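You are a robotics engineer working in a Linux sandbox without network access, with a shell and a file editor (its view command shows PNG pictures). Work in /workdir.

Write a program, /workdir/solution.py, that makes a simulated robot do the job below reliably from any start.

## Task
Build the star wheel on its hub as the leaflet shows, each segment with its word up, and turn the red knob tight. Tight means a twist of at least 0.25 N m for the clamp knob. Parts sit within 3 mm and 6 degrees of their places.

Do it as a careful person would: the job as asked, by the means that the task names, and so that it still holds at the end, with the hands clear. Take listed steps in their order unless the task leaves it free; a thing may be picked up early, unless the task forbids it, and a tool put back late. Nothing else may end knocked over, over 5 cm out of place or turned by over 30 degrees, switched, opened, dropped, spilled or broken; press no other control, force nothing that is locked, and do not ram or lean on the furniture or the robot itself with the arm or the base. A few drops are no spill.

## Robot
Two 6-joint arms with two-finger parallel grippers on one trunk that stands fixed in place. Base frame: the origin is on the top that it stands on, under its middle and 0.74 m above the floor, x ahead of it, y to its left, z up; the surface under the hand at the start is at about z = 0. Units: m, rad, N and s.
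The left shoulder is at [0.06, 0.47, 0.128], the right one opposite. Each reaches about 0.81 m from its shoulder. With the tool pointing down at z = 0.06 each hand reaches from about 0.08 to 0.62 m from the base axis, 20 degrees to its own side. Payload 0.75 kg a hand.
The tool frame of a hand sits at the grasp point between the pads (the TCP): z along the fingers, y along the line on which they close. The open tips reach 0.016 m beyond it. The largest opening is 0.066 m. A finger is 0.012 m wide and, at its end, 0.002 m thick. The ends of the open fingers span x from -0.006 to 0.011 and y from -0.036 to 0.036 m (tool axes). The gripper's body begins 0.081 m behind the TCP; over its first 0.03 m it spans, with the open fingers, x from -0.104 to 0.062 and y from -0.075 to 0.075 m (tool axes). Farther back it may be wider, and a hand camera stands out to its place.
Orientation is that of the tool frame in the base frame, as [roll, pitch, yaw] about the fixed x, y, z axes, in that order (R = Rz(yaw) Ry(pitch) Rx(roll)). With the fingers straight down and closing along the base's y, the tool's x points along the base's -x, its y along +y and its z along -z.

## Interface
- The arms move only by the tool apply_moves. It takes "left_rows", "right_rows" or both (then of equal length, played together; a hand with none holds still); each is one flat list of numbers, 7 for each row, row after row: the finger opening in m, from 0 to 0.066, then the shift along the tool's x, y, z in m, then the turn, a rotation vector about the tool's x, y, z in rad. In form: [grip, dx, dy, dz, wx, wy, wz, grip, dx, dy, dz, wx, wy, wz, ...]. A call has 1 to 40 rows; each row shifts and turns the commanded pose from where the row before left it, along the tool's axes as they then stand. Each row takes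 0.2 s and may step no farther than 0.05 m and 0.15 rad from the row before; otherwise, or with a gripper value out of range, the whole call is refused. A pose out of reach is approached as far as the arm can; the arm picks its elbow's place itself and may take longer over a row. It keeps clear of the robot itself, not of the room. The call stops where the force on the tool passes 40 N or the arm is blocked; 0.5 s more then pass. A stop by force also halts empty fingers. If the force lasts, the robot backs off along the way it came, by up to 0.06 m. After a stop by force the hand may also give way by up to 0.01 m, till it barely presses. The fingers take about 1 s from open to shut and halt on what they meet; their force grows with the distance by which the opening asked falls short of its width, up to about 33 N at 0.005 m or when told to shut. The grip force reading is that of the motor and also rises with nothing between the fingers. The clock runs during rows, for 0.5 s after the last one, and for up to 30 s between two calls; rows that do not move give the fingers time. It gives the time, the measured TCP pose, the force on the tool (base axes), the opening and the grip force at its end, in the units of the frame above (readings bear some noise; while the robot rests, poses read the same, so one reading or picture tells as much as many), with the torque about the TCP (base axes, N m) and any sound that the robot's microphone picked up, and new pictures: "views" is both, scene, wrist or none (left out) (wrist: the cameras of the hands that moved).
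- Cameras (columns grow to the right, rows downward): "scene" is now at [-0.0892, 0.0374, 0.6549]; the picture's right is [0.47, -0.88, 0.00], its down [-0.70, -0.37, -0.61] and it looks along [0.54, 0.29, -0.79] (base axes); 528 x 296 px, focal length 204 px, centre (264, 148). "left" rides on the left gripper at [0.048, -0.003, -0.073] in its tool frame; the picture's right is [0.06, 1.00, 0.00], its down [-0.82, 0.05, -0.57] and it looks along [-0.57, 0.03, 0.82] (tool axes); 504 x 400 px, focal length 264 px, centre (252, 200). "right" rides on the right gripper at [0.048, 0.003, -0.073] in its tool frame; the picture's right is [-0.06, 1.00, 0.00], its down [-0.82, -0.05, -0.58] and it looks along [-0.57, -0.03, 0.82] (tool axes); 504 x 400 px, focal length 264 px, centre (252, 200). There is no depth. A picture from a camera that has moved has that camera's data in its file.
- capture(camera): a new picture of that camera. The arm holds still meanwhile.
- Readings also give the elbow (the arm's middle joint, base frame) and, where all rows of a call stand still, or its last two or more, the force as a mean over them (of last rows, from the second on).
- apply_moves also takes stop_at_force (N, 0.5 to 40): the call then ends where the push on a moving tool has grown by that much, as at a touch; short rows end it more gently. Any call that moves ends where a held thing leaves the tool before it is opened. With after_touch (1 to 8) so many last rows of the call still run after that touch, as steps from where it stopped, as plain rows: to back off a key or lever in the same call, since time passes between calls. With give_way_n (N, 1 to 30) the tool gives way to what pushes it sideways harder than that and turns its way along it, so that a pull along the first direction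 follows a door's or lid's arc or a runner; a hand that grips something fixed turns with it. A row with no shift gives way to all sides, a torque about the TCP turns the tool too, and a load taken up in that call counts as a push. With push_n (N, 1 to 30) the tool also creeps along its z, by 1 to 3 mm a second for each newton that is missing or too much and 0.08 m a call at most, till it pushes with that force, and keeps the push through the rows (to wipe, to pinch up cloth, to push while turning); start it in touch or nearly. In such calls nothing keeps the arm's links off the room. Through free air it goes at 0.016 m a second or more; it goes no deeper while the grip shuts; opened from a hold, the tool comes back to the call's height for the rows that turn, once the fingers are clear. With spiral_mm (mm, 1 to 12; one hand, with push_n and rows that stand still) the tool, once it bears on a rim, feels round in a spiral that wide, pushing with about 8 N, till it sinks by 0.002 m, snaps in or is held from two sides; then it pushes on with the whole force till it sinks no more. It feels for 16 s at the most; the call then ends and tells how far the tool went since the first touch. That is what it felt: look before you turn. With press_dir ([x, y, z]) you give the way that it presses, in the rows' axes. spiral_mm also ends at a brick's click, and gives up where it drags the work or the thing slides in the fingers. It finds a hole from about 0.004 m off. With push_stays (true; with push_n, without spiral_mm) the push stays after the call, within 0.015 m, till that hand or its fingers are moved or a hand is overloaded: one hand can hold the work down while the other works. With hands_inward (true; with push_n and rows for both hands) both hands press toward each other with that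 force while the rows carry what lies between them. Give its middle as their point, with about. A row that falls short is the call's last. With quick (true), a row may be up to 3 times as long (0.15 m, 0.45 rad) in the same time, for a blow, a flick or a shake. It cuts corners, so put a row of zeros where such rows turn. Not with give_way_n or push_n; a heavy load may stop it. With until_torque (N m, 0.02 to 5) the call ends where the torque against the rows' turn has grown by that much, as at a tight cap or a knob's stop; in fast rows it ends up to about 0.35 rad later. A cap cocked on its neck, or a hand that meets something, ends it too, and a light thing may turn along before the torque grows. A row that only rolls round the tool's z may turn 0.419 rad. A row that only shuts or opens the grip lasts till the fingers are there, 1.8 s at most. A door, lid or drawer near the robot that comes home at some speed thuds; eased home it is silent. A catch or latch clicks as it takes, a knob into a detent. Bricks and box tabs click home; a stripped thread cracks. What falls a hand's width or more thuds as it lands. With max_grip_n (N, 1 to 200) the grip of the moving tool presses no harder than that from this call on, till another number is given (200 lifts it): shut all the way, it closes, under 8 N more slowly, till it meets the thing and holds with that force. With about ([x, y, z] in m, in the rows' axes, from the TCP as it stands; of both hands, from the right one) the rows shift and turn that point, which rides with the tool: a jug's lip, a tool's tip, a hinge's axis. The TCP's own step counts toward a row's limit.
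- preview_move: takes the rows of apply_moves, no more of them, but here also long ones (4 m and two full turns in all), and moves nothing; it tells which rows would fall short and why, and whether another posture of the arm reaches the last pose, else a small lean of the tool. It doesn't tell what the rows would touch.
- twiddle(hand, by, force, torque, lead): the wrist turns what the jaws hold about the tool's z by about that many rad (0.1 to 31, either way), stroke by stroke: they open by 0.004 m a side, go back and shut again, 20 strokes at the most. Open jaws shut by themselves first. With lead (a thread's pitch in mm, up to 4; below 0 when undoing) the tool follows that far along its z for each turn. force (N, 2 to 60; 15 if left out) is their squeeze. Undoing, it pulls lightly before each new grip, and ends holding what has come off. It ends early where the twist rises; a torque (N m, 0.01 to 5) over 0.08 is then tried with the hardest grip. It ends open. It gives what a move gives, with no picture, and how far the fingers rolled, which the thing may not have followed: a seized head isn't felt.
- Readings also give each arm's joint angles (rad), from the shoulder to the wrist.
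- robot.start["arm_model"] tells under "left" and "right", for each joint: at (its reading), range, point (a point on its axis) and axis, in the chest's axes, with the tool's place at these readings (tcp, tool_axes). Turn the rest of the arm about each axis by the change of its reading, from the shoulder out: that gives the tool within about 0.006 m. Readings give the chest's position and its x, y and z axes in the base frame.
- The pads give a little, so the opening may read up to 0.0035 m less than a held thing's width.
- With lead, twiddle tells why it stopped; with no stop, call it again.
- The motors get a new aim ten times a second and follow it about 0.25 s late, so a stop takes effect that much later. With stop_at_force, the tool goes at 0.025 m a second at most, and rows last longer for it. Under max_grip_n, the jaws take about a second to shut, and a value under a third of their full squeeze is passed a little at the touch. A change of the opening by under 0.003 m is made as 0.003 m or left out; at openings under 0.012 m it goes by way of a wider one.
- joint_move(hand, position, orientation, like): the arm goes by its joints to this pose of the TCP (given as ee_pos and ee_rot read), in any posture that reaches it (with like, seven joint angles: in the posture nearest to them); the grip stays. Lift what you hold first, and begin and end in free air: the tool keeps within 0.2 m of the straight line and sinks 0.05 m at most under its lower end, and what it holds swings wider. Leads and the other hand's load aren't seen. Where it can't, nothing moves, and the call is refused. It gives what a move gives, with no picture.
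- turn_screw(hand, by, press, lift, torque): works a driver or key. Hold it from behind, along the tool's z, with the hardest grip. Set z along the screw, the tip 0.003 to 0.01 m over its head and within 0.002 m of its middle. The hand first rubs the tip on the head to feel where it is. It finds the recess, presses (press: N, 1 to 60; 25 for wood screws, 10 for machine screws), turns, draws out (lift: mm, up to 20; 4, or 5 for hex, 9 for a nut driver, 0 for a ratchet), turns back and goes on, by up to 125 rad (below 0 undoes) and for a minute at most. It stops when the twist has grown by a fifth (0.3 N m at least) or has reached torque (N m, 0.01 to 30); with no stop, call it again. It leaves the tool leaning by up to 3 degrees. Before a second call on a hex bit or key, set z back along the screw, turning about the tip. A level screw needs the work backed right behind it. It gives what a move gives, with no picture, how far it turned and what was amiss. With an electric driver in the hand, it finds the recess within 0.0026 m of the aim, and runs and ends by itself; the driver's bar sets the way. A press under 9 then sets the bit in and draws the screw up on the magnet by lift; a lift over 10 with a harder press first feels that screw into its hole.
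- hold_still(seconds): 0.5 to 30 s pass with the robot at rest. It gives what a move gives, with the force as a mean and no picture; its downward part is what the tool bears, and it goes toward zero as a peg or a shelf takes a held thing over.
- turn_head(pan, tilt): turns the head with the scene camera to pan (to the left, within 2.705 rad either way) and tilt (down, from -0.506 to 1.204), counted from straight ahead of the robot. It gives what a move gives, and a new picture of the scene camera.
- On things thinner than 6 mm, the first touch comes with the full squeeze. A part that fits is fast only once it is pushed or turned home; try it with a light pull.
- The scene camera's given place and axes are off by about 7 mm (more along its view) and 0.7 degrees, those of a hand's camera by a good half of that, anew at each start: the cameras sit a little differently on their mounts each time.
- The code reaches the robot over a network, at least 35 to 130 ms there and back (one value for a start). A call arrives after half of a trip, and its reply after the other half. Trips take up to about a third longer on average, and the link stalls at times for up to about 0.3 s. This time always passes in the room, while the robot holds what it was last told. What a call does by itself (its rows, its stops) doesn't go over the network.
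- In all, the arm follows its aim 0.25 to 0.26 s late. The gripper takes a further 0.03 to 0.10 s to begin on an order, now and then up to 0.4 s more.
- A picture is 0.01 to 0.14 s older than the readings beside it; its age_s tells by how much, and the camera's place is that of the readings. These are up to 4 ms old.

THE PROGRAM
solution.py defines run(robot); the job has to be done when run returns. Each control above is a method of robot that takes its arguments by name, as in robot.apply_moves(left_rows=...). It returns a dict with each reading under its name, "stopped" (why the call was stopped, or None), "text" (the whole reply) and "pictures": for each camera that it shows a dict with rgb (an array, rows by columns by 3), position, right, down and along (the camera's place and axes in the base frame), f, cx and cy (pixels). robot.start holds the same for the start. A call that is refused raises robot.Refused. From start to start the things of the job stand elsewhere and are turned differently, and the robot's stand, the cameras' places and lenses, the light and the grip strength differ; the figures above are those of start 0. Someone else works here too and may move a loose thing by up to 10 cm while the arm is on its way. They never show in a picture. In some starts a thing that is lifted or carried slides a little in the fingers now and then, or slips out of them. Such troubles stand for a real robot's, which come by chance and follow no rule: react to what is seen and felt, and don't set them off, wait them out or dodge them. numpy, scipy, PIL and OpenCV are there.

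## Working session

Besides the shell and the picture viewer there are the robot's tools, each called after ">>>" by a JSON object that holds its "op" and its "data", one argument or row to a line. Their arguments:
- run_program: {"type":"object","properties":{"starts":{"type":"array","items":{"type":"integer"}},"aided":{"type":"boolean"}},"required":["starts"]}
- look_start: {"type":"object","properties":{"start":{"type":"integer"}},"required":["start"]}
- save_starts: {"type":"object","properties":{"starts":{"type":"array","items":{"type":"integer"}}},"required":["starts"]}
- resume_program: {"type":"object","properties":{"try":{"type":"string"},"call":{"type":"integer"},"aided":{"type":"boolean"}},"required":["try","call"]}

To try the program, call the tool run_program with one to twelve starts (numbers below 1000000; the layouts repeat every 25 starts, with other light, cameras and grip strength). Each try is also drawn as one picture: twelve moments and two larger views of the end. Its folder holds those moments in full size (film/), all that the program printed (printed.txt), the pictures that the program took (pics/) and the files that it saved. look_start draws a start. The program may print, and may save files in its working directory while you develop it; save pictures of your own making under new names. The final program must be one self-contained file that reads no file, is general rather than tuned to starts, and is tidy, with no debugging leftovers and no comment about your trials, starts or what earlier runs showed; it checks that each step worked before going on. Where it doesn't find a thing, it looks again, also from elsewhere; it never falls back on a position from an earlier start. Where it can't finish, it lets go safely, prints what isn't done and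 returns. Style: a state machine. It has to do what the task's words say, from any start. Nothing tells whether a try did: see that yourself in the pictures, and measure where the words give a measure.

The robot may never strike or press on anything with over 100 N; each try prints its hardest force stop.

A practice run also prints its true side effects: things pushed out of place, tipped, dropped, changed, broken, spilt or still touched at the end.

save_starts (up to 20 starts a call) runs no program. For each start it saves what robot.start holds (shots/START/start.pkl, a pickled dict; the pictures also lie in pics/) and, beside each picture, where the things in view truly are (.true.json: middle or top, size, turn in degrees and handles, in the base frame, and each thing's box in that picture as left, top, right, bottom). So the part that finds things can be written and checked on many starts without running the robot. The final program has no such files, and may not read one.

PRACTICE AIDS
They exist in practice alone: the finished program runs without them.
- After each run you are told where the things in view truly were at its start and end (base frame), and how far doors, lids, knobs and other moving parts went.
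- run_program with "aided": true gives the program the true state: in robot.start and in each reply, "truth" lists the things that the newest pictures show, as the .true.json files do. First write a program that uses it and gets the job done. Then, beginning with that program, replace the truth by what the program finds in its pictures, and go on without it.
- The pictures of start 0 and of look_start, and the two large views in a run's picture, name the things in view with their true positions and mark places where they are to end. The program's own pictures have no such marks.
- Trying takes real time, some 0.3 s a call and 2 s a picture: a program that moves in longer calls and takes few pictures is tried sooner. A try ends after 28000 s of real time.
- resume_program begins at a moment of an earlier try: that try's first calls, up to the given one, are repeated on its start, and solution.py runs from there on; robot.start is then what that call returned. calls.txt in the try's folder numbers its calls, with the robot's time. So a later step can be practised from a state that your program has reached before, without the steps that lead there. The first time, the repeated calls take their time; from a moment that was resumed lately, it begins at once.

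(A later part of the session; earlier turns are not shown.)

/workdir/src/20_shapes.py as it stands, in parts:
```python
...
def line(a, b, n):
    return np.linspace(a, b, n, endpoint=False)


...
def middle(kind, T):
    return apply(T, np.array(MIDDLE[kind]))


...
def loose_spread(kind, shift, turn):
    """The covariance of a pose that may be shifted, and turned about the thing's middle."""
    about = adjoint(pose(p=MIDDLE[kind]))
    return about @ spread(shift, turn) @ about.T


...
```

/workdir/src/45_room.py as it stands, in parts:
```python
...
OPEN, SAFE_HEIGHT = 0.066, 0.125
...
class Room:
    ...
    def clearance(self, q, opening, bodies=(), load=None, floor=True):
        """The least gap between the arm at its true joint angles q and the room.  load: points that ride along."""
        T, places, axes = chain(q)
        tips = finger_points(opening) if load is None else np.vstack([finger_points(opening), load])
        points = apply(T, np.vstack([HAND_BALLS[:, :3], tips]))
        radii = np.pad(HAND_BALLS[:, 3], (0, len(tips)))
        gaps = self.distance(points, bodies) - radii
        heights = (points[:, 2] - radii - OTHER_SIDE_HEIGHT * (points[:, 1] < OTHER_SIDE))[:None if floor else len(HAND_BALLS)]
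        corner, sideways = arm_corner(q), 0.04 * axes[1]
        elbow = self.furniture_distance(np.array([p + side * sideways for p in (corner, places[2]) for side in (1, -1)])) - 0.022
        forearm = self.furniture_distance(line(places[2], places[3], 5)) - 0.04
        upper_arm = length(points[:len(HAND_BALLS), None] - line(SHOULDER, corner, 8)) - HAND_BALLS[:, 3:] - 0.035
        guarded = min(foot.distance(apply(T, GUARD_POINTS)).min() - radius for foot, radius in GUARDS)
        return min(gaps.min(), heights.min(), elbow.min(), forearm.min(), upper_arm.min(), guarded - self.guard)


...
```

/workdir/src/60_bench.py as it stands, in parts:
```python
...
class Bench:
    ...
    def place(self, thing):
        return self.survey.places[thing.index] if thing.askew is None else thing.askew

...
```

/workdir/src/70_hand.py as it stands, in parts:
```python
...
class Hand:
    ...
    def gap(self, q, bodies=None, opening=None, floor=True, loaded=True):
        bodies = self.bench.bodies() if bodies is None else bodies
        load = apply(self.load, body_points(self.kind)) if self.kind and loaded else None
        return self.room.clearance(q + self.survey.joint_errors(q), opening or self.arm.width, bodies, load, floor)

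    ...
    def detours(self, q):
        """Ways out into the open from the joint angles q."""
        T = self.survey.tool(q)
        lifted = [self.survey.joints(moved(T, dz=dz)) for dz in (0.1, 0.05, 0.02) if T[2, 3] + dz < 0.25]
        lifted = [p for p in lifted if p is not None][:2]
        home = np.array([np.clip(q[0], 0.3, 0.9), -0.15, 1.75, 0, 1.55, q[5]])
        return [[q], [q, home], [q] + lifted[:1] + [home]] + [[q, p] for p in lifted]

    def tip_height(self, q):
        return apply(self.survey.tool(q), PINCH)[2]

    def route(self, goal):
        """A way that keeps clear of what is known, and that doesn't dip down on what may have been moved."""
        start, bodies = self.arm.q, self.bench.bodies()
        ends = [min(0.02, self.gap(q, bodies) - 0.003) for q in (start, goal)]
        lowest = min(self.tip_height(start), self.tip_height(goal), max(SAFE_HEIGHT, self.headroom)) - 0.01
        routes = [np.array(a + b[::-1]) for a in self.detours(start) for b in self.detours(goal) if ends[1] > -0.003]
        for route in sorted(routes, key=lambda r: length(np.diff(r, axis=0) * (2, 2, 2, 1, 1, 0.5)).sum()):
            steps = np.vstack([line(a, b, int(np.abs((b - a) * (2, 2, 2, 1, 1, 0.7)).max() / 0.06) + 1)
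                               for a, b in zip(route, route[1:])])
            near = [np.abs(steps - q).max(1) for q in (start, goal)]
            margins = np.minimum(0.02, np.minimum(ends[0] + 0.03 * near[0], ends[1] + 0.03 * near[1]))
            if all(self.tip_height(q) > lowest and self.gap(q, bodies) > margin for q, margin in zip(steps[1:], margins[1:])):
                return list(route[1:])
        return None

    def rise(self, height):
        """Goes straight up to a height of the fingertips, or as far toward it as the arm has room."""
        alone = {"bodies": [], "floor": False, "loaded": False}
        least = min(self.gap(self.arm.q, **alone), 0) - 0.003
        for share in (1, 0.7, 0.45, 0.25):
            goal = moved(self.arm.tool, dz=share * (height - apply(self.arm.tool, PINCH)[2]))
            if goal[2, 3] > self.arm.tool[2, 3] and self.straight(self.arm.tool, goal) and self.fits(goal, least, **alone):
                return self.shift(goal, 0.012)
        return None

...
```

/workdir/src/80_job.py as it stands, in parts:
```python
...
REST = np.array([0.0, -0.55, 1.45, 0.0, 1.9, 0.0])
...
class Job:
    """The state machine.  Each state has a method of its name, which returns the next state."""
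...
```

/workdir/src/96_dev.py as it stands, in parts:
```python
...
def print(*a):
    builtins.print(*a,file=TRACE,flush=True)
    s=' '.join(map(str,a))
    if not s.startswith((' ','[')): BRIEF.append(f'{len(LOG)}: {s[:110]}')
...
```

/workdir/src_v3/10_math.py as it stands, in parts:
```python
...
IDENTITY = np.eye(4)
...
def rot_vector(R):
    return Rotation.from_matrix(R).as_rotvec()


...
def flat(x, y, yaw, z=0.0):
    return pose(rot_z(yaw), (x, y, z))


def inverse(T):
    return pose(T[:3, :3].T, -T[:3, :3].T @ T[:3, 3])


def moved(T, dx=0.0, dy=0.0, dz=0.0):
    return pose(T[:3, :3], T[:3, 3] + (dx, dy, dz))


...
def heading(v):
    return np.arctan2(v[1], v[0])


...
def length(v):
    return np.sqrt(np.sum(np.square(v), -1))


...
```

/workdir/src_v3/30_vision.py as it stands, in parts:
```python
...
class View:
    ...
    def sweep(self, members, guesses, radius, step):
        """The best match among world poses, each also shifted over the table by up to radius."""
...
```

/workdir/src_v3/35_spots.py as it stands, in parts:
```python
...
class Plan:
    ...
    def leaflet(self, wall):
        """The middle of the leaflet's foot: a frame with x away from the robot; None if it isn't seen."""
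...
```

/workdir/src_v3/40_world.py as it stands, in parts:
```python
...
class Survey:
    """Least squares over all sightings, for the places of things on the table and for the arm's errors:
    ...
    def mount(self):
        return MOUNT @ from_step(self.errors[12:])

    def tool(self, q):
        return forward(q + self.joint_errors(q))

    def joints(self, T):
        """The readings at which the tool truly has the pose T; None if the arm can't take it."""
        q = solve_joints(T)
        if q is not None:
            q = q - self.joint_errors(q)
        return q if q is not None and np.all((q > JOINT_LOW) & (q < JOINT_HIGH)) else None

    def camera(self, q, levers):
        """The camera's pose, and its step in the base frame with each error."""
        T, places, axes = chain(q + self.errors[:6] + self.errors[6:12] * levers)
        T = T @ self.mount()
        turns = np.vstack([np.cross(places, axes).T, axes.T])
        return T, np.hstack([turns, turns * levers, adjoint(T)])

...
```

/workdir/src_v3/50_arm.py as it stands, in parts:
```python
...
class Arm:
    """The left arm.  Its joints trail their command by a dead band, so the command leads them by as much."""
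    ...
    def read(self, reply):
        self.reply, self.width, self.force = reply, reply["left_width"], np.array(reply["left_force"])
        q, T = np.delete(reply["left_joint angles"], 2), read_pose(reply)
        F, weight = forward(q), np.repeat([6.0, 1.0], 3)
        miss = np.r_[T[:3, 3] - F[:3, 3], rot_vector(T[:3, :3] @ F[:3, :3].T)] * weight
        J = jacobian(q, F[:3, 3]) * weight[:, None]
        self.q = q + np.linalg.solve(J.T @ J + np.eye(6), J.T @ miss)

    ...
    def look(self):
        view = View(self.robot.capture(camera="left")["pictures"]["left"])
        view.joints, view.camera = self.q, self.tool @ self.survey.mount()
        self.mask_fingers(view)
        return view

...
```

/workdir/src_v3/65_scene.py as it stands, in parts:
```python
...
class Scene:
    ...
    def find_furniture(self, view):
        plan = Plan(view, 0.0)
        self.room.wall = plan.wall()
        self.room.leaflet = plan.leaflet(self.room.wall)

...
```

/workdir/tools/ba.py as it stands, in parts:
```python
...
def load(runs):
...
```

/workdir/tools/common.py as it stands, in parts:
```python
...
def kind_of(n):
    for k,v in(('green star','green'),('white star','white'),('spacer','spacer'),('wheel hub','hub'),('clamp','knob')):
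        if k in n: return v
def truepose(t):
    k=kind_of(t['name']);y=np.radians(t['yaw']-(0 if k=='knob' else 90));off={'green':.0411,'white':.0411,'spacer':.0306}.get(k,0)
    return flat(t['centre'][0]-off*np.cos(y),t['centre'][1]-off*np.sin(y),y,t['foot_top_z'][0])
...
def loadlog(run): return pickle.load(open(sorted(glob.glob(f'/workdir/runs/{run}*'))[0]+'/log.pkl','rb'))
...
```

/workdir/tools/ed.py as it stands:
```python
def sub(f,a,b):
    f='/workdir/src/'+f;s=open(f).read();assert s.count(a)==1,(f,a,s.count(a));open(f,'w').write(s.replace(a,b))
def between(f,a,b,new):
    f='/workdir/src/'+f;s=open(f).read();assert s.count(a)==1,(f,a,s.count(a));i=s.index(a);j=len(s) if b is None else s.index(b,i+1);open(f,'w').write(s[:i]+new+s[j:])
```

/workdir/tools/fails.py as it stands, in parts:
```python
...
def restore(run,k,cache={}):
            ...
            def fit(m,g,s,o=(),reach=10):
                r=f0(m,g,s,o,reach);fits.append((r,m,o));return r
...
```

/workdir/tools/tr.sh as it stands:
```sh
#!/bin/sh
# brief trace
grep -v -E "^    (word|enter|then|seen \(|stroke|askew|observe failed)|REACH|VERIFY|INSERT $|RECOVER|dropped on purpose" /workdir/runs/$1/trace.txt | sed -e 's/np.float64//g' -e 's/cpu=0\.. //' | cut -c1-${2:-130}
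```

>>> {"op": "run_program", "data": {
  "starts": [17,18,19,20,21,22,23],
  "aided": true
}}

```text
start 17: the program ran to its end; ended at 766 s after 601 calls; force stops 0; side effects: none; picture: runs/023_start17/film.png
truly, at the start (base frame, m): star wheel hub middle [0.389, 0.198, 0.046], turned -81.0 degrees; green star segment middle [0.282, 0.483, 0.007], turned 92.0 degrees; spacer block middle [0.274, 0.275, 0.014], turned 65.0 degrees; white star segment middle [0.246, 0.085, 0.006], turned 83.0 degrees; green star segment middle [0.379, 0.379, 0.007], turned 93.0 degrees; spacer block middle [0.129, 0.233, 0.014], turned -58.0 degrees; white star segment middle [0.354, 0.005, 0.006], turned -106.0 degrees; green star segment middle [0.499, 0.373, 0.007], turned -109.0 degrees; spacer block middle [0.26, 0.374, 0.014], turned 10.0 degrees; white star segment middle [0.507, -0.02, 0.006], turned -104.0 degrees; clamp knob middle [0.506, 0.215, 0.018], turned -53.0 degrees; solenoid coil middle [0.396, -0.268, 0.015], turned -90.0 degrees; valve island leaflet middle [0.666, -0.452, 0.133], turned -90.0 degrees; blue valve middle [0.292, -0.268, 0.013], turned -90.0 degrees; fittings block middle [0.432, -0.698, 0.01], turned -90.0 degrees; pressure gauge middle [0.46, -0.733, 0.039], turned -90.0 degrees
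truly, at the end (base frame, m): star wheel hub middle [0.392, 0.196, 0.046], turned -79.0 degrees; white star segment middle [0.405, 0.234, 0.07], turned 161.0 degrees; green star segment middle [0.405, 0.234, 0.029], turned 162.0 degrees; white star segment middle [0.351, 0.188, 0.07], turned -79.0 degrees; green star segment middle [0.352, 0.188, 0.029], turned -79.0 degrees; white star segment middle [0.418, 0.165, 0.07], turned 41.0 degrees; clamp knob middle [0.392, 0.196, 0.094], turned -69.0 degrees; solenoid coil middle [0.396, -0.268, 0.015], turned -90.0 degrees; valve island leaflet middle [0.666, -0.452, 0.133], turned -90.0 degrees; blue valve middle [0.292, -0.268, 0.013], turned -90.0 degrees; fittings block middle [0.432, -0.698, 0.01], turned -90.0 degrees; pressure gauge middle [0.46, -0.733, 0.039], turned -90.0 degrees; solenoid coil middle [0.396, -0.208, 0.015], turned -90.0 degrees; red valve middle [0.292, -0.208, 0.013], turned -90.0 degrees; solenoid coil middle [0.396, -0.148, 0.015], turned -90.0 degrees; green valve middle [0.292, -0.148, 0.013], turned -90.0 degrees
87: INSERT: a move ended early: stopped in row 6 (left hand): the held thing left the tool; the commanded pose is 
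332: The white segment is no longer where it was.
357: GRASP: a place is out of reach
602: The star wheel is built and its knob is tight.

start 18: the program ran to its end; ended at 744 s after 574 calls; force stops 0; side effects: none; picture: runs/023_start18/film.png
truly, at the start (base frame, m): star wheel hub middle [0.395, 0.176, 0.046], turned -30.0 degrees; green star segment middle [0.225, 0.466, 0.007], turned -68.0 degrees; spacer block middle [0.353, 0.307, 0.014], turned -46.0 degrees; white star segment middle [0.199, 0.041, 0.006], turned -1.0 degrees; green star segment middle [0.353, 0.434, 0.007], turned -97.0 degrees; spacer block middle [0.176, 0.34, 0.014], turned -77.0 degrees; white star segment middle [0.33, -0.019, 0.006], turned -84.0 degrees; green star segment middle [0.456, 0.445, 0.007], turned -87.0 degrees; spacer block middle [0.432, 0.296, 0.014], turned -72.0 degrees; white star segment middle [0.48, -0.023, 0.006], turned -95.0 degrees; clamp knob middle [0.23, 0.141, 0.018], turned 21.0 degrees; green valve middle [0.292, -0.147, 0.013], turned -90.0 degrees; solenoid coil middle [0.396, -0.147, 0.015], turned -90.0 degrees; red valve middle [0.292, -0.207, 0.013], turned -90.0 degrees; solenoid coil middle [0.396, -0.207, 0.015], turned -90.0 degrees; blue valve middle [0.292, -0.267, 0.013], turned -90.0 degrees
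truly, at the end (base frame, m): star wheel hub middle [0.391, 0.175, 0.046], turned -26.0 degrees; white star segment middle [0.373, 0.138, 0.07], turned -26.0 degrees; green star segment middle [0.373, 0.138, 0.029], turned -26.0 degrees; white star segment middle [0.368, 0.208, 0.07], turned -146.0 degrees; green star segment middle [0.368, 0.209, 0.029], turned -146.0 degrees; white star segment middle [0.432, 0.177, 0.07], turned 94.0 degrees; clamp knob middle [0.391, 0.175, 0.094], turned 44.0 degrees; blue valve middle [0.292, -0.267, 0.013], turned -90.0 degrees; solenoid coil middle [0.396, -0.267, 0.015], turned -90.0 degrees; red valve middle [0.292, -0.207, 0.013], turned -90.0 degrees; fittings block middle [0.432, -0.697, 0.01], turned -90.0 degrees; solenoid coil middle [0.396, -0.207, 0.015], turned -90.0 degrees; valve island leaflet middle [0.666, -0.452, 0.133], turned -90.0 degrees; green valve middle [0.292, -0.147, 0.013], turned -90.0 degrees; solenoid coil middle [0.396, -0.147, 0.015], turned -90.0 degrees
575: The star wheel is built and its knob is tight.

start 19: the program ran to its end; ended at 984 s after 761 calls; force stops 0; side effects: none; picture: runs/023_start19/film.png
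truly, at the start (base frame, m): star wheel hub middle [0.377, 0.222, 0.046], turned -90.0 degrees; green star segment middle [0.209, 0.396, 0.007], turned 1.0 degrees; spacer block middle [0.169, 0.156, 0.014], turned 98.0 degrees; white star segment middle [0.144, 0.03, 0.006], turned -103.0 degrees; green star segment middle [0.376, 0.397, 0.007], turned -104.0 degrees; spacer block middle [0.252, 0.129, 0.014], turned 71.0 degrees; white star segment middle [0.31, -0.011, 0.006], turned -69.0 degrees; green star segment middle [0.475, 0.408, 0.007], turned -89.0 degrees; spacer block middle [0.482, 0.283, 0.014], turned 172.0 degrees; white star segment middle [0.442, 0.021, 0.006], turned -97.0 degrees; clamp knob middle [0.474, 0.154, 0.018], turned 3.0 degrees; solenoid coil middle [0.396, -0.268, 0.015], turned -90.0 degrees; valve island leaflet middle [0.666, -0.452, 0.133], turned -90.0 degrees; blue valve middle [0.292, -0.268, 0.013], turned -90.0 degrees; fittings block middle [0.432, -0.698, 0.01], turned -90.0 degrees; pressure gauge middle [0.46, -0.733, 0.039], turned -90.0 degrees
truly, at the end (base frame, m): star wheel hub middle [0.376, 0.219, 0.046], turned -85.0 degrees; green star segment middle [0.398, 0.185, 0.029], turned 35.0 degrees; white star segment middle [0.334, 0.215, 0.07], turned -85.0 degrees; green star segment middle [0.334, 0.215, 0.029], turned -85.0 degrees; white star segment middle [0.398, 0.185, 0.07], turned 34.0 degrees; green star segment middle [0.393, 0.256, 0.029], turned 154.0 degrees; white star segment middle [0.393, 0.256, 0.07], turned 154.0 degrees; clamp knob middle [0.376, 0.219, 0.094], turned -13.0 degrees; solenoid coil middle [0.396, -0.268, 0.015], turned -90.0 degrees; valve island leaflet middle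 [0.666, -0.452, 0.133], turned -90.0 degrees; blue valve middle [0.292, -0.268, 0.013], turned -90.0 degrees; fittings block middle [0.432, -0.698, 0.01], turned -90.0 degrees; pressure gauge middle [0.46, -0.733, 0.039], turned -90.0 degrees; solenoid coil middle [0.396, -0.208, 0.015], turned -90.0 degrees; red valve middle [0.292, -0.208, 0.013], turned -90.0 degrees; solenoid coil middle [0.396, -0.148, 0.015], turned -90.0 degrees
11: INSPECT: no free way to a place
14: INSPECT: no free way to a place
83: The green segment is no longer where it was.
470: The white segment is no longer where it was.
476: The white segment is no longer where it was.
479: INSPECT: a move ended early: out of reach
762: The star wheel is built and its knob is tight.

start 20: the program ran to its end; ended at 319 s after 213 calls; force stops 0; side effects: none; picture: runs/023_start20/film.png
truly, at the start (base frame, m): star wheel hub middle [0.366, 0.191, 0.046], turned 149.0 degrees; green star segment middle [0.209, 0.472, 0.007], turned -52.0 degrees; spacer block middle [0.514, 0.281, 0.014], turned -67.0 degrees; white star segment middle [0.144, 0.033, 0.006], turned 172.0 degrees; green star segment middle [0.354, 0.361, 0.007], turned -91.0 degrees; spacer block middle [0.232, 0.345, 0.014], turned -149.0 degrees; white star segment middle [0.319, 0.023, 0.006], turned -95.0 degrees; green star segment middle [0.462, 0.442, 0.007], turned 94.0 degrees; spacer block middle [0.246, 0.076, 0.014], turned 94.0 degrees; white star segment middle [0.453, -0.008, 0.006], turned 151.0 degrees; clamp knob middle [0.497, 0.154, 0.018], turned 77.0 degrees; solenoid coil middle [0.396, -0.268, 0.015], turned -90.0 degrees; valve island leaflet middle [0.666, -0.452, 0.133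], turned -90.0 degrees; blue valve middle [0.292, -0.268, 0.013], turned -90.0 degrees; fittings block middle [0.432, -0.698, 0.01], turned -90.0 degrees; solenoid coil middle [0.396, -0.208, 0.015], turned -90.0 degrees
truly, at the end (base frame, m): star wheel hub middle [0.366, 0.191, 0.046], turned 149.0 degrees; green star segment middle [0.209, 0.472, 0.007], turned -52.0 degrees; spacer block middle [0.514, 0.281, 0.014], turned -67.0 degrees; white star segment middle [0.144, 0.033, 0.006], turned 172.0 degrees; green star segment middle [0.354, 0.361, 0.007], turned -91.0 degrees; spacer block middle [0.232, 0.345, 0.014], turned -149.0 degrees; white star segment middle [0.319, 0.023, 0.006], turned -95.0 degrees; green star segment middle [0.462, 0.442, 0.007], turned 94.0 degrees; spacer block middle [0.246, 0.076, 0.014], turned 94.0 degrees; white star segment middle [0.453, -0.008, 0.006], turned 151.0 degrees; clamp knob middle [0.497, 0.154, 0.018], turned 77.0 degrees; solenoid coil middle [0.396, -0.268, 0.015], turned -90.0 degrees; valve island leaflet middle [0.666, -0.452, 0.133], turned -90.0 degrees; blue valve middle [0.292, -0.268, 0.013], turned -90.0 degrees; fittings block middle [0.432, -0.698, 0.01], turned -90.0 degrees; star wheel leaflet middle [0.668, 0.224, 0.133], turned -90.0 degrees
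9: INSPECT: no free way to a place
12: INSPECT: no free way to a place
24: SEARCH: no free way to a place
28: SEARCH: no free way to a place
31: SEARCH: no free way to a place
34: SEARCH: no free way to a place
214: Not done: 3 x spacer not on the hub.
214: Not done: 3 x white segment not on the hub.
214: Not done: 1 x knob not on the hub.
214: Not done: the knob isn't tight.

start 21: the program ran to its end; ended at 761 s after 572 calls; force stops 0; side effects: none; picture: runs/023_start21/film.png
truly, at the start (base frame, m): star wheel hub middle [0.344, 0.188, 0.046], turned -169.0 degrees; green star segment middle [0.218, 0.475, 0.007], turned 82.0 degrees; spacer block middle [0.255, 0.288, 0.014], turned 4.0 degrees; white star segment middle [0.183, 0.027, 0.006], turned 164.0 degrees; green star segment middle [0.345, 0.433, 0.007], turned -88.0 degrees; spacer block middle [0.231, 0.151, 0.014], turned -179.0 degrees; white star segment middle [0.346, -0.011, 0.006], turned -99.0 degrees; green star segment middle [0.465, 0.482, 0.007], turned -69.0 degrees; spacer block middle [0.466, 0.201, 0.014], turned 16.0 degrees; white star segment middle [0.533, -0.049, 0.006], turned -98.0 degrees; clamp knob middle [0.474, 0.293, 0.018], turned -34.0 degrees; solenoid coil middle [0.396, -0.268, 0.015], turned -90.0 degrees; valve island leaflet middle [0.666, -0.452, 0.133], turned -90.0 degrees; blue valve middle [0.292, -0.268, 0.013], turned -90.0 degrees; fittings block middle [0.432, -0.698, 0.01], turned -90.0 degrees; pressure gauge middle [0.46, -0.733, 0.039], turned -90.0 degrees
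truly, at the end (base frame, m): star wheel hub middle [0.343, 0.186, 0.046], turned -166.0 degrees; white star segment middle [0.332, 0.226, 0.07], turned -165.0 degrees; green star segment middle [0.313, 0.158, 0.029], turned -46.0 degrees; white star segment middle [0.313, 0.158, 0.07], turned -45.0 degrees; green star segment middle [0.332, 0.226, 0.029], turned -165.0 degrees; white star segment middle [0.382, 0.176, 0.07], turned 74.0 degrees; clamp knob middle [0.343, 0.186, 0.094], turned -33.0 degrees; solenoid coil middle [0.396, -0.268, 0.015], turned -90.0 degrees; valve island leaflet middle [0.666, -0.452, 0.133], turned -90.0 degrees; blue valve middle [0.292, -0.268, 0.013], turned -90.0 degrees; fittings block middle [0.432, -0.698, 0.01], turned -90.0 degrees; pressure gauge middle [0.46, -0.733, 0.039], turned -90.0 degrees; solenoid coil middle [0.396, -0.208, 0.015], turned -90.0 degrees; red valve middle [0.292, -0.208, 0.013], turned -90.0 degrees; solenoid coil middle [0.396, -0.148, 0.015], turned -90.0 degrees; green valve middle [0.292, -0.148, 0.013], turned -90.0 degrees
573: The star wheel is built and its knob is tight.

start 22: the program ran to its end; ended at 127 s after 99 calls; force stops 0; side effects: none; picture: runs/023_start22/film.png
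truly, at the start (base frame, m): star wheel hub middle [0.478, 0.191, 0.046], turned 23.0 degrees; green star segment middle [0.301, 0.39, 0.007], turned -86.0 degrees; spacer block middle [0.338, 0.281, 0.014], turned 162.0 degrees; white star segment middle [0.209, 0.032, 0.006], turned 19.0 degrees; green star segment middle [0.098, 0.273, 0.007], turned 71.0 degrees; spacer block middle [0.251, 0.249, 0.014], turned 71.0 degrees; white star segment middle [0.318, -0.085, 0.006], turned 0.0 degrees; green star segment middle [0.558, 0.452, 0.007], turned 85.0 degrees; spacer block middle [0.46, 0.464, 0.014], turned 50.0 degrees; white star segment middle [0.46, -0.014, 0.006], turned -61.0 degrees; clamp knob middle [0.317, 0.153, 0.018], turned -66.0 degrees; solenoid coil middle [0.396, -0.268, 0.015], turned -90.0 degrees; valve island leaflet middle [0.666, -0.452, 0.133], turned -90.0 degrees; blue valve middle [0.292, -0.268, 0.013], turned -90.0 degrees; fittings block middle [0.432, -0.698, 0.01], turned -90.0 degrees; pressure gauge middle [0.46, -0.733, 0.039], turned -90.0 degrees
truly, at the end (base frame, m): star wheel hub middle [0.478, 0.191, 0.046], turned 23.0 degrees; green star segment middle [0.437, 0.196, 0.029], turned -97.0 degrees; spacer block middle [0.338, 0.281, 0.014], turned 162.0 degrees; white star segment middle [0.209, 0.032, 0.006], turned 19.0 degrees; green star segment middle [0.098, 0.273, 0.007], turned 71.0 degrees; spacer block middle [0.251, 0.249, 0.014], turned 71.0 degrees; white star segment middle [0.318, -0.085, 0.006], turned 0.0 degrees; green star segment middle [0.558, 0.452, 0.007], turned 85.0 degrees; spacer block middle [0.46, 0.464, 0.014], turned 50.0 degrees; white star segment middle [0.46, -0.014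, 0.006], turned -61.0 degrees; clamp knob middle [0.317, 0.153, 0.018], turned -66.0 degrees; solenoid coil middle [0.396, -0.268, 0.015], turned -90.0 degrees; valve island leaflet middle [0.666, -0.452, 0.133], turned -90.0 degrees; blue valve middle [0.292, -0.268, 0.013], turned -90.0 degrees; fittings block middle [0.432, -0.698, 0.01], turned -90.0 degrees; pressure gauge middle [0.46, -0.733, 0.039], turned -90.0 degrees
7: INSPECT: no free way to a place
12: INSPECT: no free way to a place
24: SEARCH: no free way to a place
27: SEARCH: no free way to a place
30: SEARCH: no free way to a place
33: SEARCH: no free way to a place
100: Not done: 3 x spacer not on the hub.
100: Not done: 3 x white segment not on the hub.
100: Not done: 1 x knob not on the hub.
100: Not done: the knob isn't tight.

start 23: the program ran to its end; ended at 34 s after 30 calls; force stops 0; side effects: none; picture: runs/023_start23/film.png
truly, at the start (base frame, m): star wheel hub middle [0.324, 0.168, 0.046], turned 85.0 degrees; green star segment middle [0.245, 0.445, 0.007], turned 79.0 degrees; spacer block middle [0.111, 0.269, 0.014], turned 49.0 degrees; white star segment middle [0.197, 0.105, 0.006], turned -90.0 degrees; green star segment middle [0.379, 0.442, 0.007], turned -79.0 degrees; spacer block middle [0.197, 0.268, 0.014], turned -31.0 degrees; white star segment middle [0.354, 0.002, 0.006], turned -95.0 degrees; green star segment middle [0.49, 0.37, 0.007], turned -90.0 degrees; spacer block middle [0.517, 0.165, 0.014], turned -13.0 degrees; white star segment middle [0.464, 0.017, 0.006], turned -100.0 degrees; clamp knob middle [0.357, 0.282, 0.018], turned 33.0 degrees; solenoid coil middle [0.396, -0.268, 0.015], turned -90.0 degrees;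 valve island leaflet middle [0.666, -0.452, 0.133], turned -90.0 degrees; fittings block middle [0.432, -0.698, 0.01], turned -90.0 degrees; blue valve middle [0.292, -0.268, 0.013], turned -90.0 degrees; pressure gauge middle [0.46, -0.733, 0.039], turned -90.0 degrees
truly, at the end (base frame, m): star wheel hub middle [0.324, 0.168, 0.046], turned 85.0 degrees; green star segment middle [0.245, 0.445, 0.007], turned 79.0 degrees; spacer block middle [0.111, 0.269, 0.014], turned 49.0 degrees; white star segment middle [0.197, 0.105, 0.006], turned -90.0 degrees; green star segment middle [0.379, 0.442, 0.007], turned -79.0 degrees; spacer block middle [0.197, 0.268, 0.014], turned -31.0 degrees; white star segment middle [0.354, 0.002, 0.006], turned -95.0 degrees; green star segment middle [0.49, 0.37, 0.007], turned -90.0 degrees; spacer block middle [0.517, 0.165, 0.014], turned -13.0 degrees; white star segment middle [0.464, 0.017, 0.006], turned -100.0 degrees; clamp knob middle [0.357, 0.282, 0.018], turned 33.0 degrees; solenoid coil middle [0.396, -0.268, 0.015], turned -90.0 degrees; valve island leaflet middle [0.666, -0.452, 0.133], turned -90.0 degrees; fittings block middle [0.432, -0.698, 0.01], turned -90.0 degrees; blue valve middle [0.292, -0.268, 0.013], turned -90.0 degrees; pressure gauge middle [0.46, -0.733, 0.039], turned -90.0 degrees
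3: PREPARE: no free way to a place
6: SEARCH: no free way to a place
9: SEARCH: no free way to a place
12: SEARCH: no free way to a place
15: SEARCH: no free way to a place
18: SEARCH: no free way to a place
31: Not done: 3 x spacer not on the hub.
31: Not done: 3 x white segment not on the hub.
31: Not done: 1 x knob not on the hub.
31: Not done: the knob isn't tight.
```

```bash
cd /workdir; cat > /tmp/a.py <<'E'
exec(open('/workdir/tools/common.py').read())
for s in (23,22,20,19):
    L=loadlog(f'023_start{s}')
    class Rb: start=L[0][2]
    J=Job(Rb)
    for i,(n,kw,r) in enumerate(L[:7]):
        if 'left_joint angles' in r: J.arm.read(r)
        if n=='capture' and 'scene' in r['pictures']:
            Rb.capture=lambda camera,r=r:r
            J.scene.find_furniture(J.scene.look())
            w=J.room.wall
            print(s,i,w[:2,3],round(heading(w[:,0]),3),None if J.room.leaflet is None else J.room.leaflet[:2,3],'gap',round(J.hand.gap(J.arm.q),3),round(J.hand.gap(REST),3),J.arm.q.round(2),J.hand.route(REST) is not None)
E
python3 /tmp/a.py | cut -c1-200
```

```text
23 2 [0.35   0.5925] 0.019 [0.607 0.191] gap 0.005 0.025 [ 0.63 -0.22  1.49 -0.    1.88  0.63] False
22 2 [0.35   0.5808] -0.021 [0.5808 0.122 ] gap -0.008 0.018 [ 0.38 -0.44  1.74 -0.    1.87  0.38] True
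22 4 [0.35   0.5807] -0.01 [0.581 0.122] gap 0.016 0.017 [-0.01 -0.57  1.46  0.01  1.91  0.  ] True
22 6 [0.35   0.5805] -0.007 [0.5809 0.122 ] gap 0.016 0.016 [ 0.   -0.54  1.45 -0.    1.9  -0.  ] True
20 2 [0.35   0.5827] -0.001 [0.5688 0.218 ] gap 0.009 0.018 [ 0.24 -0.33  1.85 -0.    1.64  0.24] True
20 4 [0.35   0.5824] -0.0 [0.5686 0.218 ] gap 0.017 0.017 [-0.01 -0.57  1.46  0.01  1.9  -0.  ] True
20 6 [0.35   0.5823] -0.004 [0.5686 0.218 ] gap 0.017 0.018 [-0.   -0.54  1.45 -0.    1.9  -0.  ] True
19 2 [0.35   0.5961] 0.014 [0.5646 0.209 ] gap 0.01 0.029 [ 0.38 -0.29  1.48  0.    1.98  0.38] True
19 4 [0.35   0.5964] 0.015 [0.5648 0.209 ] gap 0.027 0.029 [-0.02 -0.57  1.46  0.    1.9  -0.01] True
19 6 [0.35   0.5967] 0.015 [0.5647 0.209 ] gap 0.029 0.03 [-0.01 -0.55  1.46  0.    1.89  0.  ] True
```

```bash
cd /workdir; cat > /tmp/e.py <<'E'
exec(open('/workdir/tools/ed.py').read())
sub('45_room.py','''        """The least gap between the arm at its true joint angles q and the room.  load: points that ride along."""''',
'''        """The least gap between the arm at its true joint angles q and the room.  load: points that ride along.
        The elbow strays much less than the hand, so its gap counts fourfold."""''')
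sub('45_room.py','heights.min(), elbow.min(), forearm','heights.min(), 4 * elbow.min(), forearm')
between('70_hand.py','''        ends = [min(0.02, self.gap(q''','''    def rise''','''        ends = [self.gap(q, bodies) - 0.003 for q in (start, goal)]
        lowest = min(self.tip_height(start), self.tip_height(goal), max(SAFE_HEIGHT, self.headroom)) - 0.01
        routes = [np.array(a + b[::-1]) for a in self.detours(start) for b in self.detours(goal) if ends[1] > -0.003]
        routes.sort(key=lambda route: length(np.diff(route, axis=0) * (2, 2, 2, 1, 1, 0.5)).sum())
        for wanted, route in itertools.product((0.02, 0.008), routes):
            steps = np.vstack([line(a, b, int(np.abs((b - a) * (2, 2, 2, 1, 1, 0.7)).max() / 0.06) + 1)
                               for a, b in zip(route, route[1:])])[1:]
            margins = np.min([end + 1.5 * wanted * np.abs(steps - q).max(1) for end, q in zip(ends, (start, goal))], 0)
            if all(self.tip_height(q) > lowest and self.gap(q, bodies) > min(margin, wanted) for q, margin in zip(steps, margins)):
                return list(route[1:])
        return None

''')
E
python3 /tmp/e.py; ./mk.sh; python3 /tmp/a.py | cut -c1-200; tools/tr.sh 023_start19 | grep -v "None cost 0.00" | tail -32;  tools/tr.sh 023_start17 | grep -v "None cost 0.00" | tail -22
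```

```text
2408 solution.py
23 2 [0.35   0.5925] 0.019 [0.607 0.191] gap 0.02 0.025 [ 0.63 -0.22  1.49 -0.    1.88  0.63] True
22 2 [0.35   0.5808] -0.021 [0.5808 0.122 ] gap -0.032 0.018 [ 0.38 -0.44  1.74 -0.    1.87  0.38] True
22 4 [0.35   0.5807] -0.01 [0.581 0.122] gap 0.016 0.017 [-0.01 -0.57  1.46  0.01  1.91  0.  ] True
22 6 [0.35   0.5805] -0.007 [0.5809 0.122 ] gap 0.016 0.016 [ 0.   -0.54  1.45 -0.    1.9  -0.  ] True
20 2 [0.35   0.5827] -0.001 [0.5688 0.218 ] gap 0.038 0.018 [ 0.24 -0.33  1.85 -0.    1.64  0.24] True
20 4 [0.35   0.5824] -0.0 [0.5686 0.218 ] gap 0.017 0.017 [-0.01 -0.57  1.46  0.01  1.9  -0.  ] True
20 6 [0.35   0.5823] -0.004 [0.5686 0.218 ] gap 0.017 0.018 [-0.   -0.54  1.45 -0.    1.9  -0.  ] True
19 2 [0.35   0.5961] 0.014 [0.5646 0.209 ] gap 0.04 0.029 [ 0.38 -0.29  1.48  0.    1.98  0.38] True
19 4 [0.35   0.5964] 0.015 [0.5648 0.209 ] gap 0.027 0.029 [-0.02 -0.57  1.46  0.    1.9  -0.01] True
19 6 [0.35   0.5967] 0.015 [0.5647 0.209 ] gap 0.029 0.03 [-0.01 -0.55  1.46  0.    1.89  0.  ] True
[65] t=113 SEARCH S S S K G W G W W G h
[67] t=116 INSPECT S S S K G W G W W G H
[69] t=132 cpu=1.2 CALIBRATE [0.4 0.3 0.5] [ 0. -7.  2. 25. 58. 35.  0. 16.  9. 15. 48. -0. -4. -2. -3. -1. -3. -4.] doubt 0.006
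The green segment is no longer where it was.
[84] t=143 SEARCH S S S K G W W W G H g
[87] t=147 INSPECT S S S K G W W W G H G
[191] t=252 GRASP green askew None cost 1.07 fetch True w 0.0165 slide [  2.   0.  -1.   8. -20.  31.]
[195] t=260 PARK 
[210] t=273 GRASP green askew None cost 0.17 fetch False w 0.0356 slide [ -1.  -1.  -1.   6. -17.   9.]
The white segment is no longer where it was.
[470] t=534 SEARCH K H w
[472] t=538 INSPECT K H W
The white segment is no longer where it was.
[476] t=546 SEARCH K H w
[478] t=550 INSPECT K H
INSPECT: a move ended early: out of reach
[482] t=560 SEARCH K H w
    located white 0.24 [0.5555 0.2251 0.083 ] [0.7669 0.0935 0.635 ]
[486] t=580 cpu=5.9 INSPECT K H
[496] t=590 SEARCH K H w
    located white 0.29 [0.5542 0.3763 0.0637] [ 0.5299 -0.6872 -0.497 ]
[501] t=612 cpu=6.5 INSPECT K H
[511] t=621 SEARCH K H w
[514] t=625 INSPECT K H W
    knob True ((0.08218014700381351), (0.0))
[601] t=955 cpu=2.3 SCREW 
    twists [0.4]
[741] t=975 TIGHTEN 
    knob True ((0.0748885434241838), (0.3333333333333333))
The star wheel is built and its knob is tight.
[759] t=984 cpu=1.9 FINISH 
  note 478 apply_moves ['left hand out of reach, approached as far as the arm can: row 20 (row 20: the arm is stretched; short by 
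[15] t=22 INSPECT K G G W G S S S w H w
[17] t=26 INSPECT K G G W G S S S W H w
[19] t=30 INSPECT K G G W G S S S W H W
[21] t=44 CALIBRATE [0.4 0.5 0.7] [  0.   0.  -3. -34.  -5.   8.   0.   5.  -1.  19.   9.  -0.   1.  -1.   5.   7.   1.  -0.] doub
INSERT: a move ended early: stopped in row 6 (left hand): the held thing left the tool; the commanded pose is now the measured one
[92] t=116 SEARCH K G W S S S W H W g
[94] t=118 INSPECT K G W S S S W H W G
[139] t=172 GRASP green askew None cost 0.30 fetch False w 0.0355 slide [-0. -0.  0. -4.  8.  2.]
The white segment is no longer where it was.
[333] t=379 SEARCH K H W w
[336] t=383 INSPECT K H W W
[352] t=402 GRASP white askew None cost 0.17 fetch False w 0.0511 slide [ 0. -0.  0.  0.  0.  0.]
GRASP: a place is out of reach
[395] t=448 GRASP white askew None cost 0.65 fetch False w 0.0526 slide [ 0.  0. -1. -7. -8. -3.]
    knob True ((0.08223300506964921), (0.0))
[459] t=739 cpu=2.3 SCREW 
    twists [0.53]
[579] t=758 TIGHTEN 
    knob True ((0.07462109799813048), (0.3333333333333333))
The star wheel is built and its knob is tight.
[599] t=766 cpu=1.1 FINISH 
  note 86 apply_moves ['stopped in row 6 (left hand): the held thing left the tool; the commanded pose is now the measured one']
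```

```bash
cd /workdir; cat > tools/moves.py <<'E'
import sys
exec(open('/workdir/tools/common.py').read())
L=loadlog(sys.argv[1]);kind=sys.argv[2];a,b=int(sys.argv[3]),int(sys.argv[4]);last=[]
for i,(n,kw,r) in enumerate(L[:b]):
    for t in r.get('truth') or []:
        if kind_of(t['name'])==kind:
            c=np.array(t['centre'])
            if not any(np.abs(c-x).max()<0.003 for x in last):
                last.append(c)
                if i>=a: print(i,n,t['centre'],t['yaw'],t['tilt'])
E
python3 tools/moves.py 023_start19 white 440 520; sed -n '/^\[43/,/^\[514/p' runs/023_start19/trace.txt | cut -c1-140 | tail -42; python3 tools/fails.py 023_start19 | tail -12 | cut -c1-170
```

```text
440 apply_moves [0.396, 0.189, 0.091] 30.0 0
450 apply_moves [0.397, 0.191, 0.088] 30.0 1
452 apply_moves [0.393, 0.189, 0.086] 30.0 1
454 apply_moves [0.396, 0.189, 0.084] 30.0 1
458 apply_moves [0.395, 0.19, 0.081] 30.0 1
461 apply_moves [0.395, 0.189, 0.078] 30.0 1
463 apply_moves [0.396, 0.189, 0.072] 30.0 1
[431] t=492 cpu=0.0 GRASP white askew None cost 0.00 fetch False w 0.0518 slide [-1. -0.  1.  0.  3. 10.]
    enter 0.0716 [0.  0.1 1. ]
    then 0.0714
[435] t=523 cpu=2.4 INSERT 
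    seen (np.float64(0.06523854409381737), 2)
[466] t=524 cpu=0.9 VERIFY 
    observe failed 14 469 white True
The white segment is no longer where it was.
[468] t=529 cpu=0.5 REACH 
[470] t=534 cpu=0.2 SEARCH K H w
    word white 0.22 [4.2183 4.2135]
[472] t=538 cpu=0.8 INSPECT K H W
    observe failed 15 475 white True
The white segment is no longer where it was.
[474] t=540 cpu=0.5 REACH 
[476] t=546 cpu=0.1 SEARCH K H w
[478] t=550 cpu=0.1 INSPECT K H
INSPECT: a move ended early: out of reach
[479] t=554 cpu=0.0 RECOVER 
[482] t=560 cpu=0.2 SEARCH K H w
    observe failed 16 487 white False
    observe failed 17 489 white False
    observe failed 18 491 white False
    observe failed 19 493 white False
    observe failed 20 495 white False
    located white 0.24 [0.5555 0.2251 0.083 ] [0.7669 0.0935 0.635 ]
[486] t=580 cpu=5.9 INSPECT K H
[496] t=590 cpu=0.2 SEARCH K H w
    observe failed 21 502 white False
    observe failed 22 504 white False
    observe failed 23 506 white False
    observe failed 24 508 white False
    observe failed 25 510 white False
    located white 0.29 [0.5542 0.3763 0.0637] [ 0.5299 -0.6872 -0.497 ]
[501] t=612 cpu=6.5 INSPECT K H
[511] t=621 cpu=0.1 SEARCH K H w
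    word white 0.21 [5.8685 5.9217]
[514] t=625 cpu=0.5 INSPECT K H W
023_start19 14 469 white measured truth 17mm dist 0.18 False [(37, 159), (96, 172)]
023_start19 15 475 white measured truth 17mm dist 0.18 False [(13, 145), (35, 158)]
023_start19 16 487 white rough truth 164mm dist 0.23 False [(56, 142)]
023_start19 17 489 white rough truth 164mm dist 0.23 False [(59, 148)]
023_start19 18 491 white rough truth 164mm dist 0.23 False [(54, 195)]
023_start19 19 493 white rough truth 164mm dist 0.23 False [(66, 190)]
023_start19 20 495 white rough truth 164mm dist 0.24 False [(49, 155)]
023_start19 21 502 white rough truth 201mm dist 0.26 False [(63, 143)]
023_start19 22 504 white rough truth 201mm dist 0.23 False [(48, 177)]
023_start19 23 506 white rough truth 201mm dist 0.23 False [(61, 157)]
023_start19 24 508 white rough truth 201mm dist 0.27 False [(69, 195)]
023_start19 25 510 white rough truth 201mm dist 0.23 False [(54, 185)]
```

```bash
cd /workdir; python3 tools/fails.py 023_start19:14,15 | cut -c1-170; python3 tools/moves.py 023_start19 white 0 440 | grep -v -E "0\.(0[2-9]|1|2)[0-9]*\]"
```

```text
023_start19 14 469 white measured truth 17mm dist 0.18 False [(37, 159), (96, 172)]
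023_start19 15 475 white measured truth 17mm dist 0.18 False [(13, 145), (35, 158)]
0 start [0.144, 0.03, 0.006] -103.0 0
0 start [0.31, -0.011, 0.006] -69.0 0
0 start [0.442, 0.021, 0.006] -97.0 0
```

View /workdir/view/a.png

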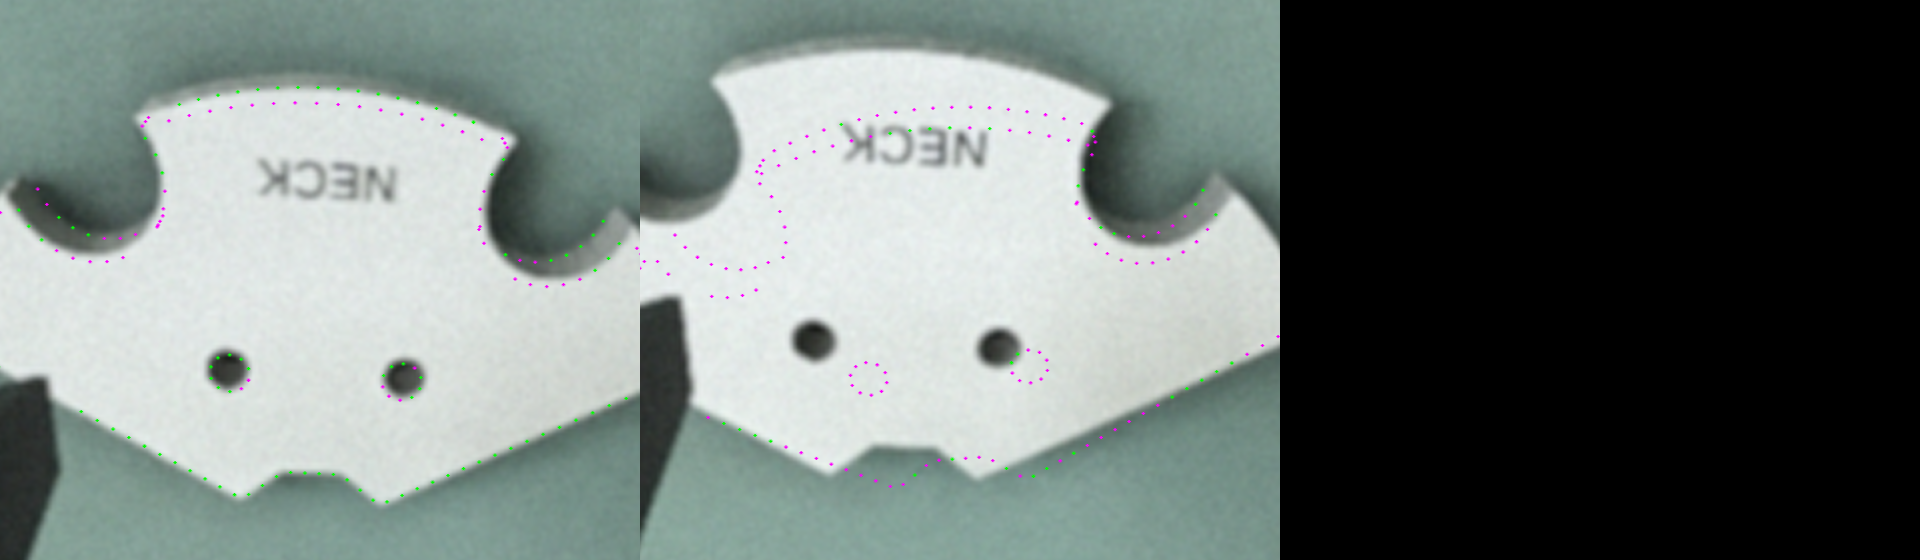

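```bash
cd /workdir; cat tools/fails.py | head -30; cat > /tmp/a.py <<'E'
exec(open('/workdir/tools/common.py').read())
L=loadlog('023_start19');S=Survey();S.errors=pickle.load(open('runs/023_start19/state.pkl','rb'))[0];print((S.errors*1000).round())
class Rb: start=L[0][2]
A=Arm(Rb,S);G=None
for i,(n,kw,r) in enumerate(L[:530]):
    if 'left_joint angles' in r: A.read(r);last=r
    if n=='capture' and 'left' in r['pictures'] and (i>466 or i<66):
        t=[t for t in r['truth'] if kind_of(t['name'])=='white' and t['centre'][0]<0.2 and t['centre'][2]<0.01]
        if not t: continue
        Rb.capture=lambda camera:r;v=A.look();P=truepose(t[0]);T=inverse(v.camera)@P
        sc,H=v.sweep([('white',IDENTITY)],[P@flat(0,0,a) for a in np.linspace(-.1,.1,9)],0.03,0.002)
        f=v.fit([('white',IDENTITY)],inverse(v.camera)@H,loose_spread('white',0.01,0.05),reach=16)
        W=v.camera@f.T
        if f.share>0.7: print(i,A.q.round(2),round(f.share,2),f.count,((middle('white',W)-middle('white',P))*1000).round(1),(rot_vector(W[:3,:3]@P[:3,:3].T)*1000).round(),np.round(last['left_force']),[l for l in last['text'].split('\n')[9:] if 'lean' in l or 'touch' in l])
E
python3 /tmp/a.py | cut -c1-200
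```

```text
exec(open('/workdir/tools/common.py').read())
def restore(run,k,cache={}):
    if run not in cache: cache[run]=(loadlog(run),pickle.load(open(sorted(glob.glob(f'/workdir/runs/{run}*'))[0]+'/fails.pkl','rb')))
    L,F=cache[run]
    i,err,places,sight,cov,things,seated,ti,q,free,a,kw=F[k]
    S=Survey();S.errors=err.copy();S.places=list(places);S.sightings=list(sight);S.covariance=cov.copy()
    B=Bench(S);B.seated=list(seated)
    for t in things:
        x=Thing(t['kind'],t['index']);x.__dict__.update(t);B.things.append(x)
    while 'left' not in (L[i][2].get('pictures') or {}): i-=1
    v=View(L[i][2]['pictures']['left']);v.joints=q;v.free=free
    return i,S,B,v,B.things[ti],a,kw,L
def nfails(run): return len(pickle.load(open(sorted(glob.glob(f'/workdir/runs/{run}*'))[0]+'/fails.pkl','rb')))
if __name__=='__main__':
    ims=[]
    for run in sys.argv[1:]:
        run,_,ks=run.partition(':')
        for k in (map(int,ks.split(',')) if ks else range(nfails(run))):
            i,S,B,v,t,a,kw,L=restore(run,k)
            fits=[];f0=v.fit
            def fit(m,g,s,o=(),reach=10):
                r=f0(m,g,s,o,reach);fits.append((r,m,o));return r
            v.fit=fit
            was=t.measured;c=B.centre(t)
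            r=B.observe(v,t,*a,**kw)
            tr=[x for x in L[i][2].get('truth',[]) if kind_of(x['name'])==t.kind]
            d=min([length(np.array(x['centre'][:2])-c[:2]) for x in tr]+[9])
            print(run,k,i,t.kind,'measured' if was else 'rough',f'truth {d*1000:.0f}mm dist {length(c-v.camera[:3,3]):.2f}',r,[(f.hits,f.count) for f,_,_ in fits])
            if ks and fits:
                f,m,o=max(fits,key=lambda x:x[0].share)
[ -0. -10.   7.  26.  58.  36.   0.  18.  -5.  17.  45.  -0.  -4.  -2.  -2.  -1.  -2.  -4.]
20 [ 1.19 -0.04  1.95 -0.03  1.18 -1.35] 0.84 161 [-14.6  -1.1   3.8] [-7.  5. -4.] [ 1. -2. -0.] []
22 [ 1.37  0.59  0.98 -0.02  1.78 -0.02] 0.99 139 [-15.4  -2.    3.3] [-5.  4. -6.] [-1.  6. -1.] []
44 [ 0.72 -0.06  1.64 -0.03  1.66 -0.01] 0.76 63 [-15.5  -0.5   4.3] [-11.  15.  -4.] [ 1. -1.  2.] []
46 [ 1.2  -0.09  1.64 -0.03  1.66 -0.02] 0.89 66 [-15.6  -1.2   5. ] [-21.   3. -13.] [ 0. -2.  1.] []
50 [ 0.59 -0.01  1.85 -0.26  1.38 -1.1 ] 0.95 40 [-15.9  -1.9   0.8] [ 12.   8. -39.] [-4.  2. -2.] []
```

```bash
cd /workdir; cat > /tmp/a.py <<'E'
exec(open('/workdir/tools/fails.py').read().split('if __name__')[0])
for k in (14,15):
    i,S,B,v,t,a,kw,L=restore('023_start19',k)
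    v.camera=S.tool(v.joints)@S.mount();P=B.place(t);print(i,v.joints.round(2),middle('white',P),L[i-1][2]['text'].split('\n')[9:11],L[i-1][2]['left_force'],v.camera[:3,3],L[i][2]['pictures']['left'].get('age_s'))
    best=None
    for dz in (0,0.005,0.01,0.015):
        sc,H=v.sweep([('white',IDENTITY)],[moved(P,dz=dz)@flat(0,0,a) for a in np.linspace(-.1,.1,9)],0.03,0.002)
        f=v.fit([('white',IDENTITY)],inverse(v.camera)@H,loose_spread('white',0.01,0.05),reach=16);W=v.camera@f.T
        print('  ',round(f.share,2),((middle('white',W)-middle('white',P))*1000).round(1),(rot_vector(W[:3,:3]@P[:3,:3].T)*1000).round())
    print([ (x['centre'],x['tilt']) for x in L[i][2]['truth'] if kind_of(x['name'])=='white'])
for i in range(466,480): print(i,L[i][0],L[i][2].get('left_joint angles'),L[i][2].get('left_force'))
E
python3 /tmp/a.py | cut -c1-200
```

```text
469 [ 0.9   0.99  0.38 -0.03  1.72  0.73] [0.4262 0.0161 0.006 ] ['right_ee_pos: [0.3946, -0.4692, 0.2021]', 'right_ee_rot: [3.138, -0.021, -3.133]'] [-2.8, 5.1, -1.3] [0.3698 0.0195 0.1752] 0.022
   0.98 [ 3.3 -4.3  4.9] [-13.  -9.   1.]
   0.98 [ 3.3 -4.3  4.9] [-13.  -9.   1.]
   0.98 [ 3.3 -4.3  4.9] [-13.  -9.   1.]
   0.97 [ 3.3 -4.3  5. ] [-13.  -8.   1.]
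[([0.333, 0.224, 0.07], 0), ([0.396, 0.189, 0.07], 0), ([0.442, 0.021, 0.006], 0)]
475 [ 0.89  1.    0.36 -0.02  1.72  0.73] [0.4259 0.0166 0.006 ] ['right_ee_pos: [0.3946, -0.4692, 0.2021]', 'right_ee_rot: [3.138, -0.021, -3.133]'] [-3.4, 4.8, -0.6] [0.3723 0.0204 0.1775] 0.03
   0.58 [ 11.9 -11.3  15.2] [-17. -27.  31.]
   0.95 [  9.6 -11.7  18.6] [-45. -36.   2.]
   0.95 [  9.6 -11.7  18.6] [-44. -36.   2.]
   0.95 [  9.6 -11.7  18.6] [-44. -36.   2.]
[([0.333, 0.224, 0.07], 0), ([0.396, 0.189, 0.07], 0), ([0.442, 0.021, 0.006], 0)]
466 apply_moves [0.716, 0.199, 0.0, 1.435, -0.023, 1.447, 2.766] [3.2, -3.4, 1.8]
467 capture None None
468 apply_moves [0.895, 0.991, 0.0, 0.379, -0.028, 1.719, 0.731] [-2.8, 5.1, -1.3]
469 capture None None
470 apply_moves [-0.007, -0.59, 0.0, 1.48, 0.014, 1.883, 0.0] [0.1, -0.9, 2.5]
471 capture None None
472 apply_moves [0.867, 0.489, 0.0, 1.285, -0.037, 1.318, -0.03] [-3.0, 2.4, 0.0]
473 capture None None
474 apply_moves [0.89, 0.997, 0.0, 0.361, -0.023, 1.724, 0.73] [-3.4, 4.8, -0.6]
475 capture None None
476 apply_moves [-0.014, -0.586, 0.0, 1.484, 0.014, 1.874, -0.01] [1.3, -1.4, 2.2]
477 capture None None
478 apply_moves [1.009, 0.995, 0.0, 0.283, -0.042, 1.801, 1.389] [-2.1, 3.1, -0.8]
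479 hold_still [1.009, 0.995, 0.0, 0.283, -0.042, 1.799, 1.389] [-2.4, 3.2, -0.1]
```

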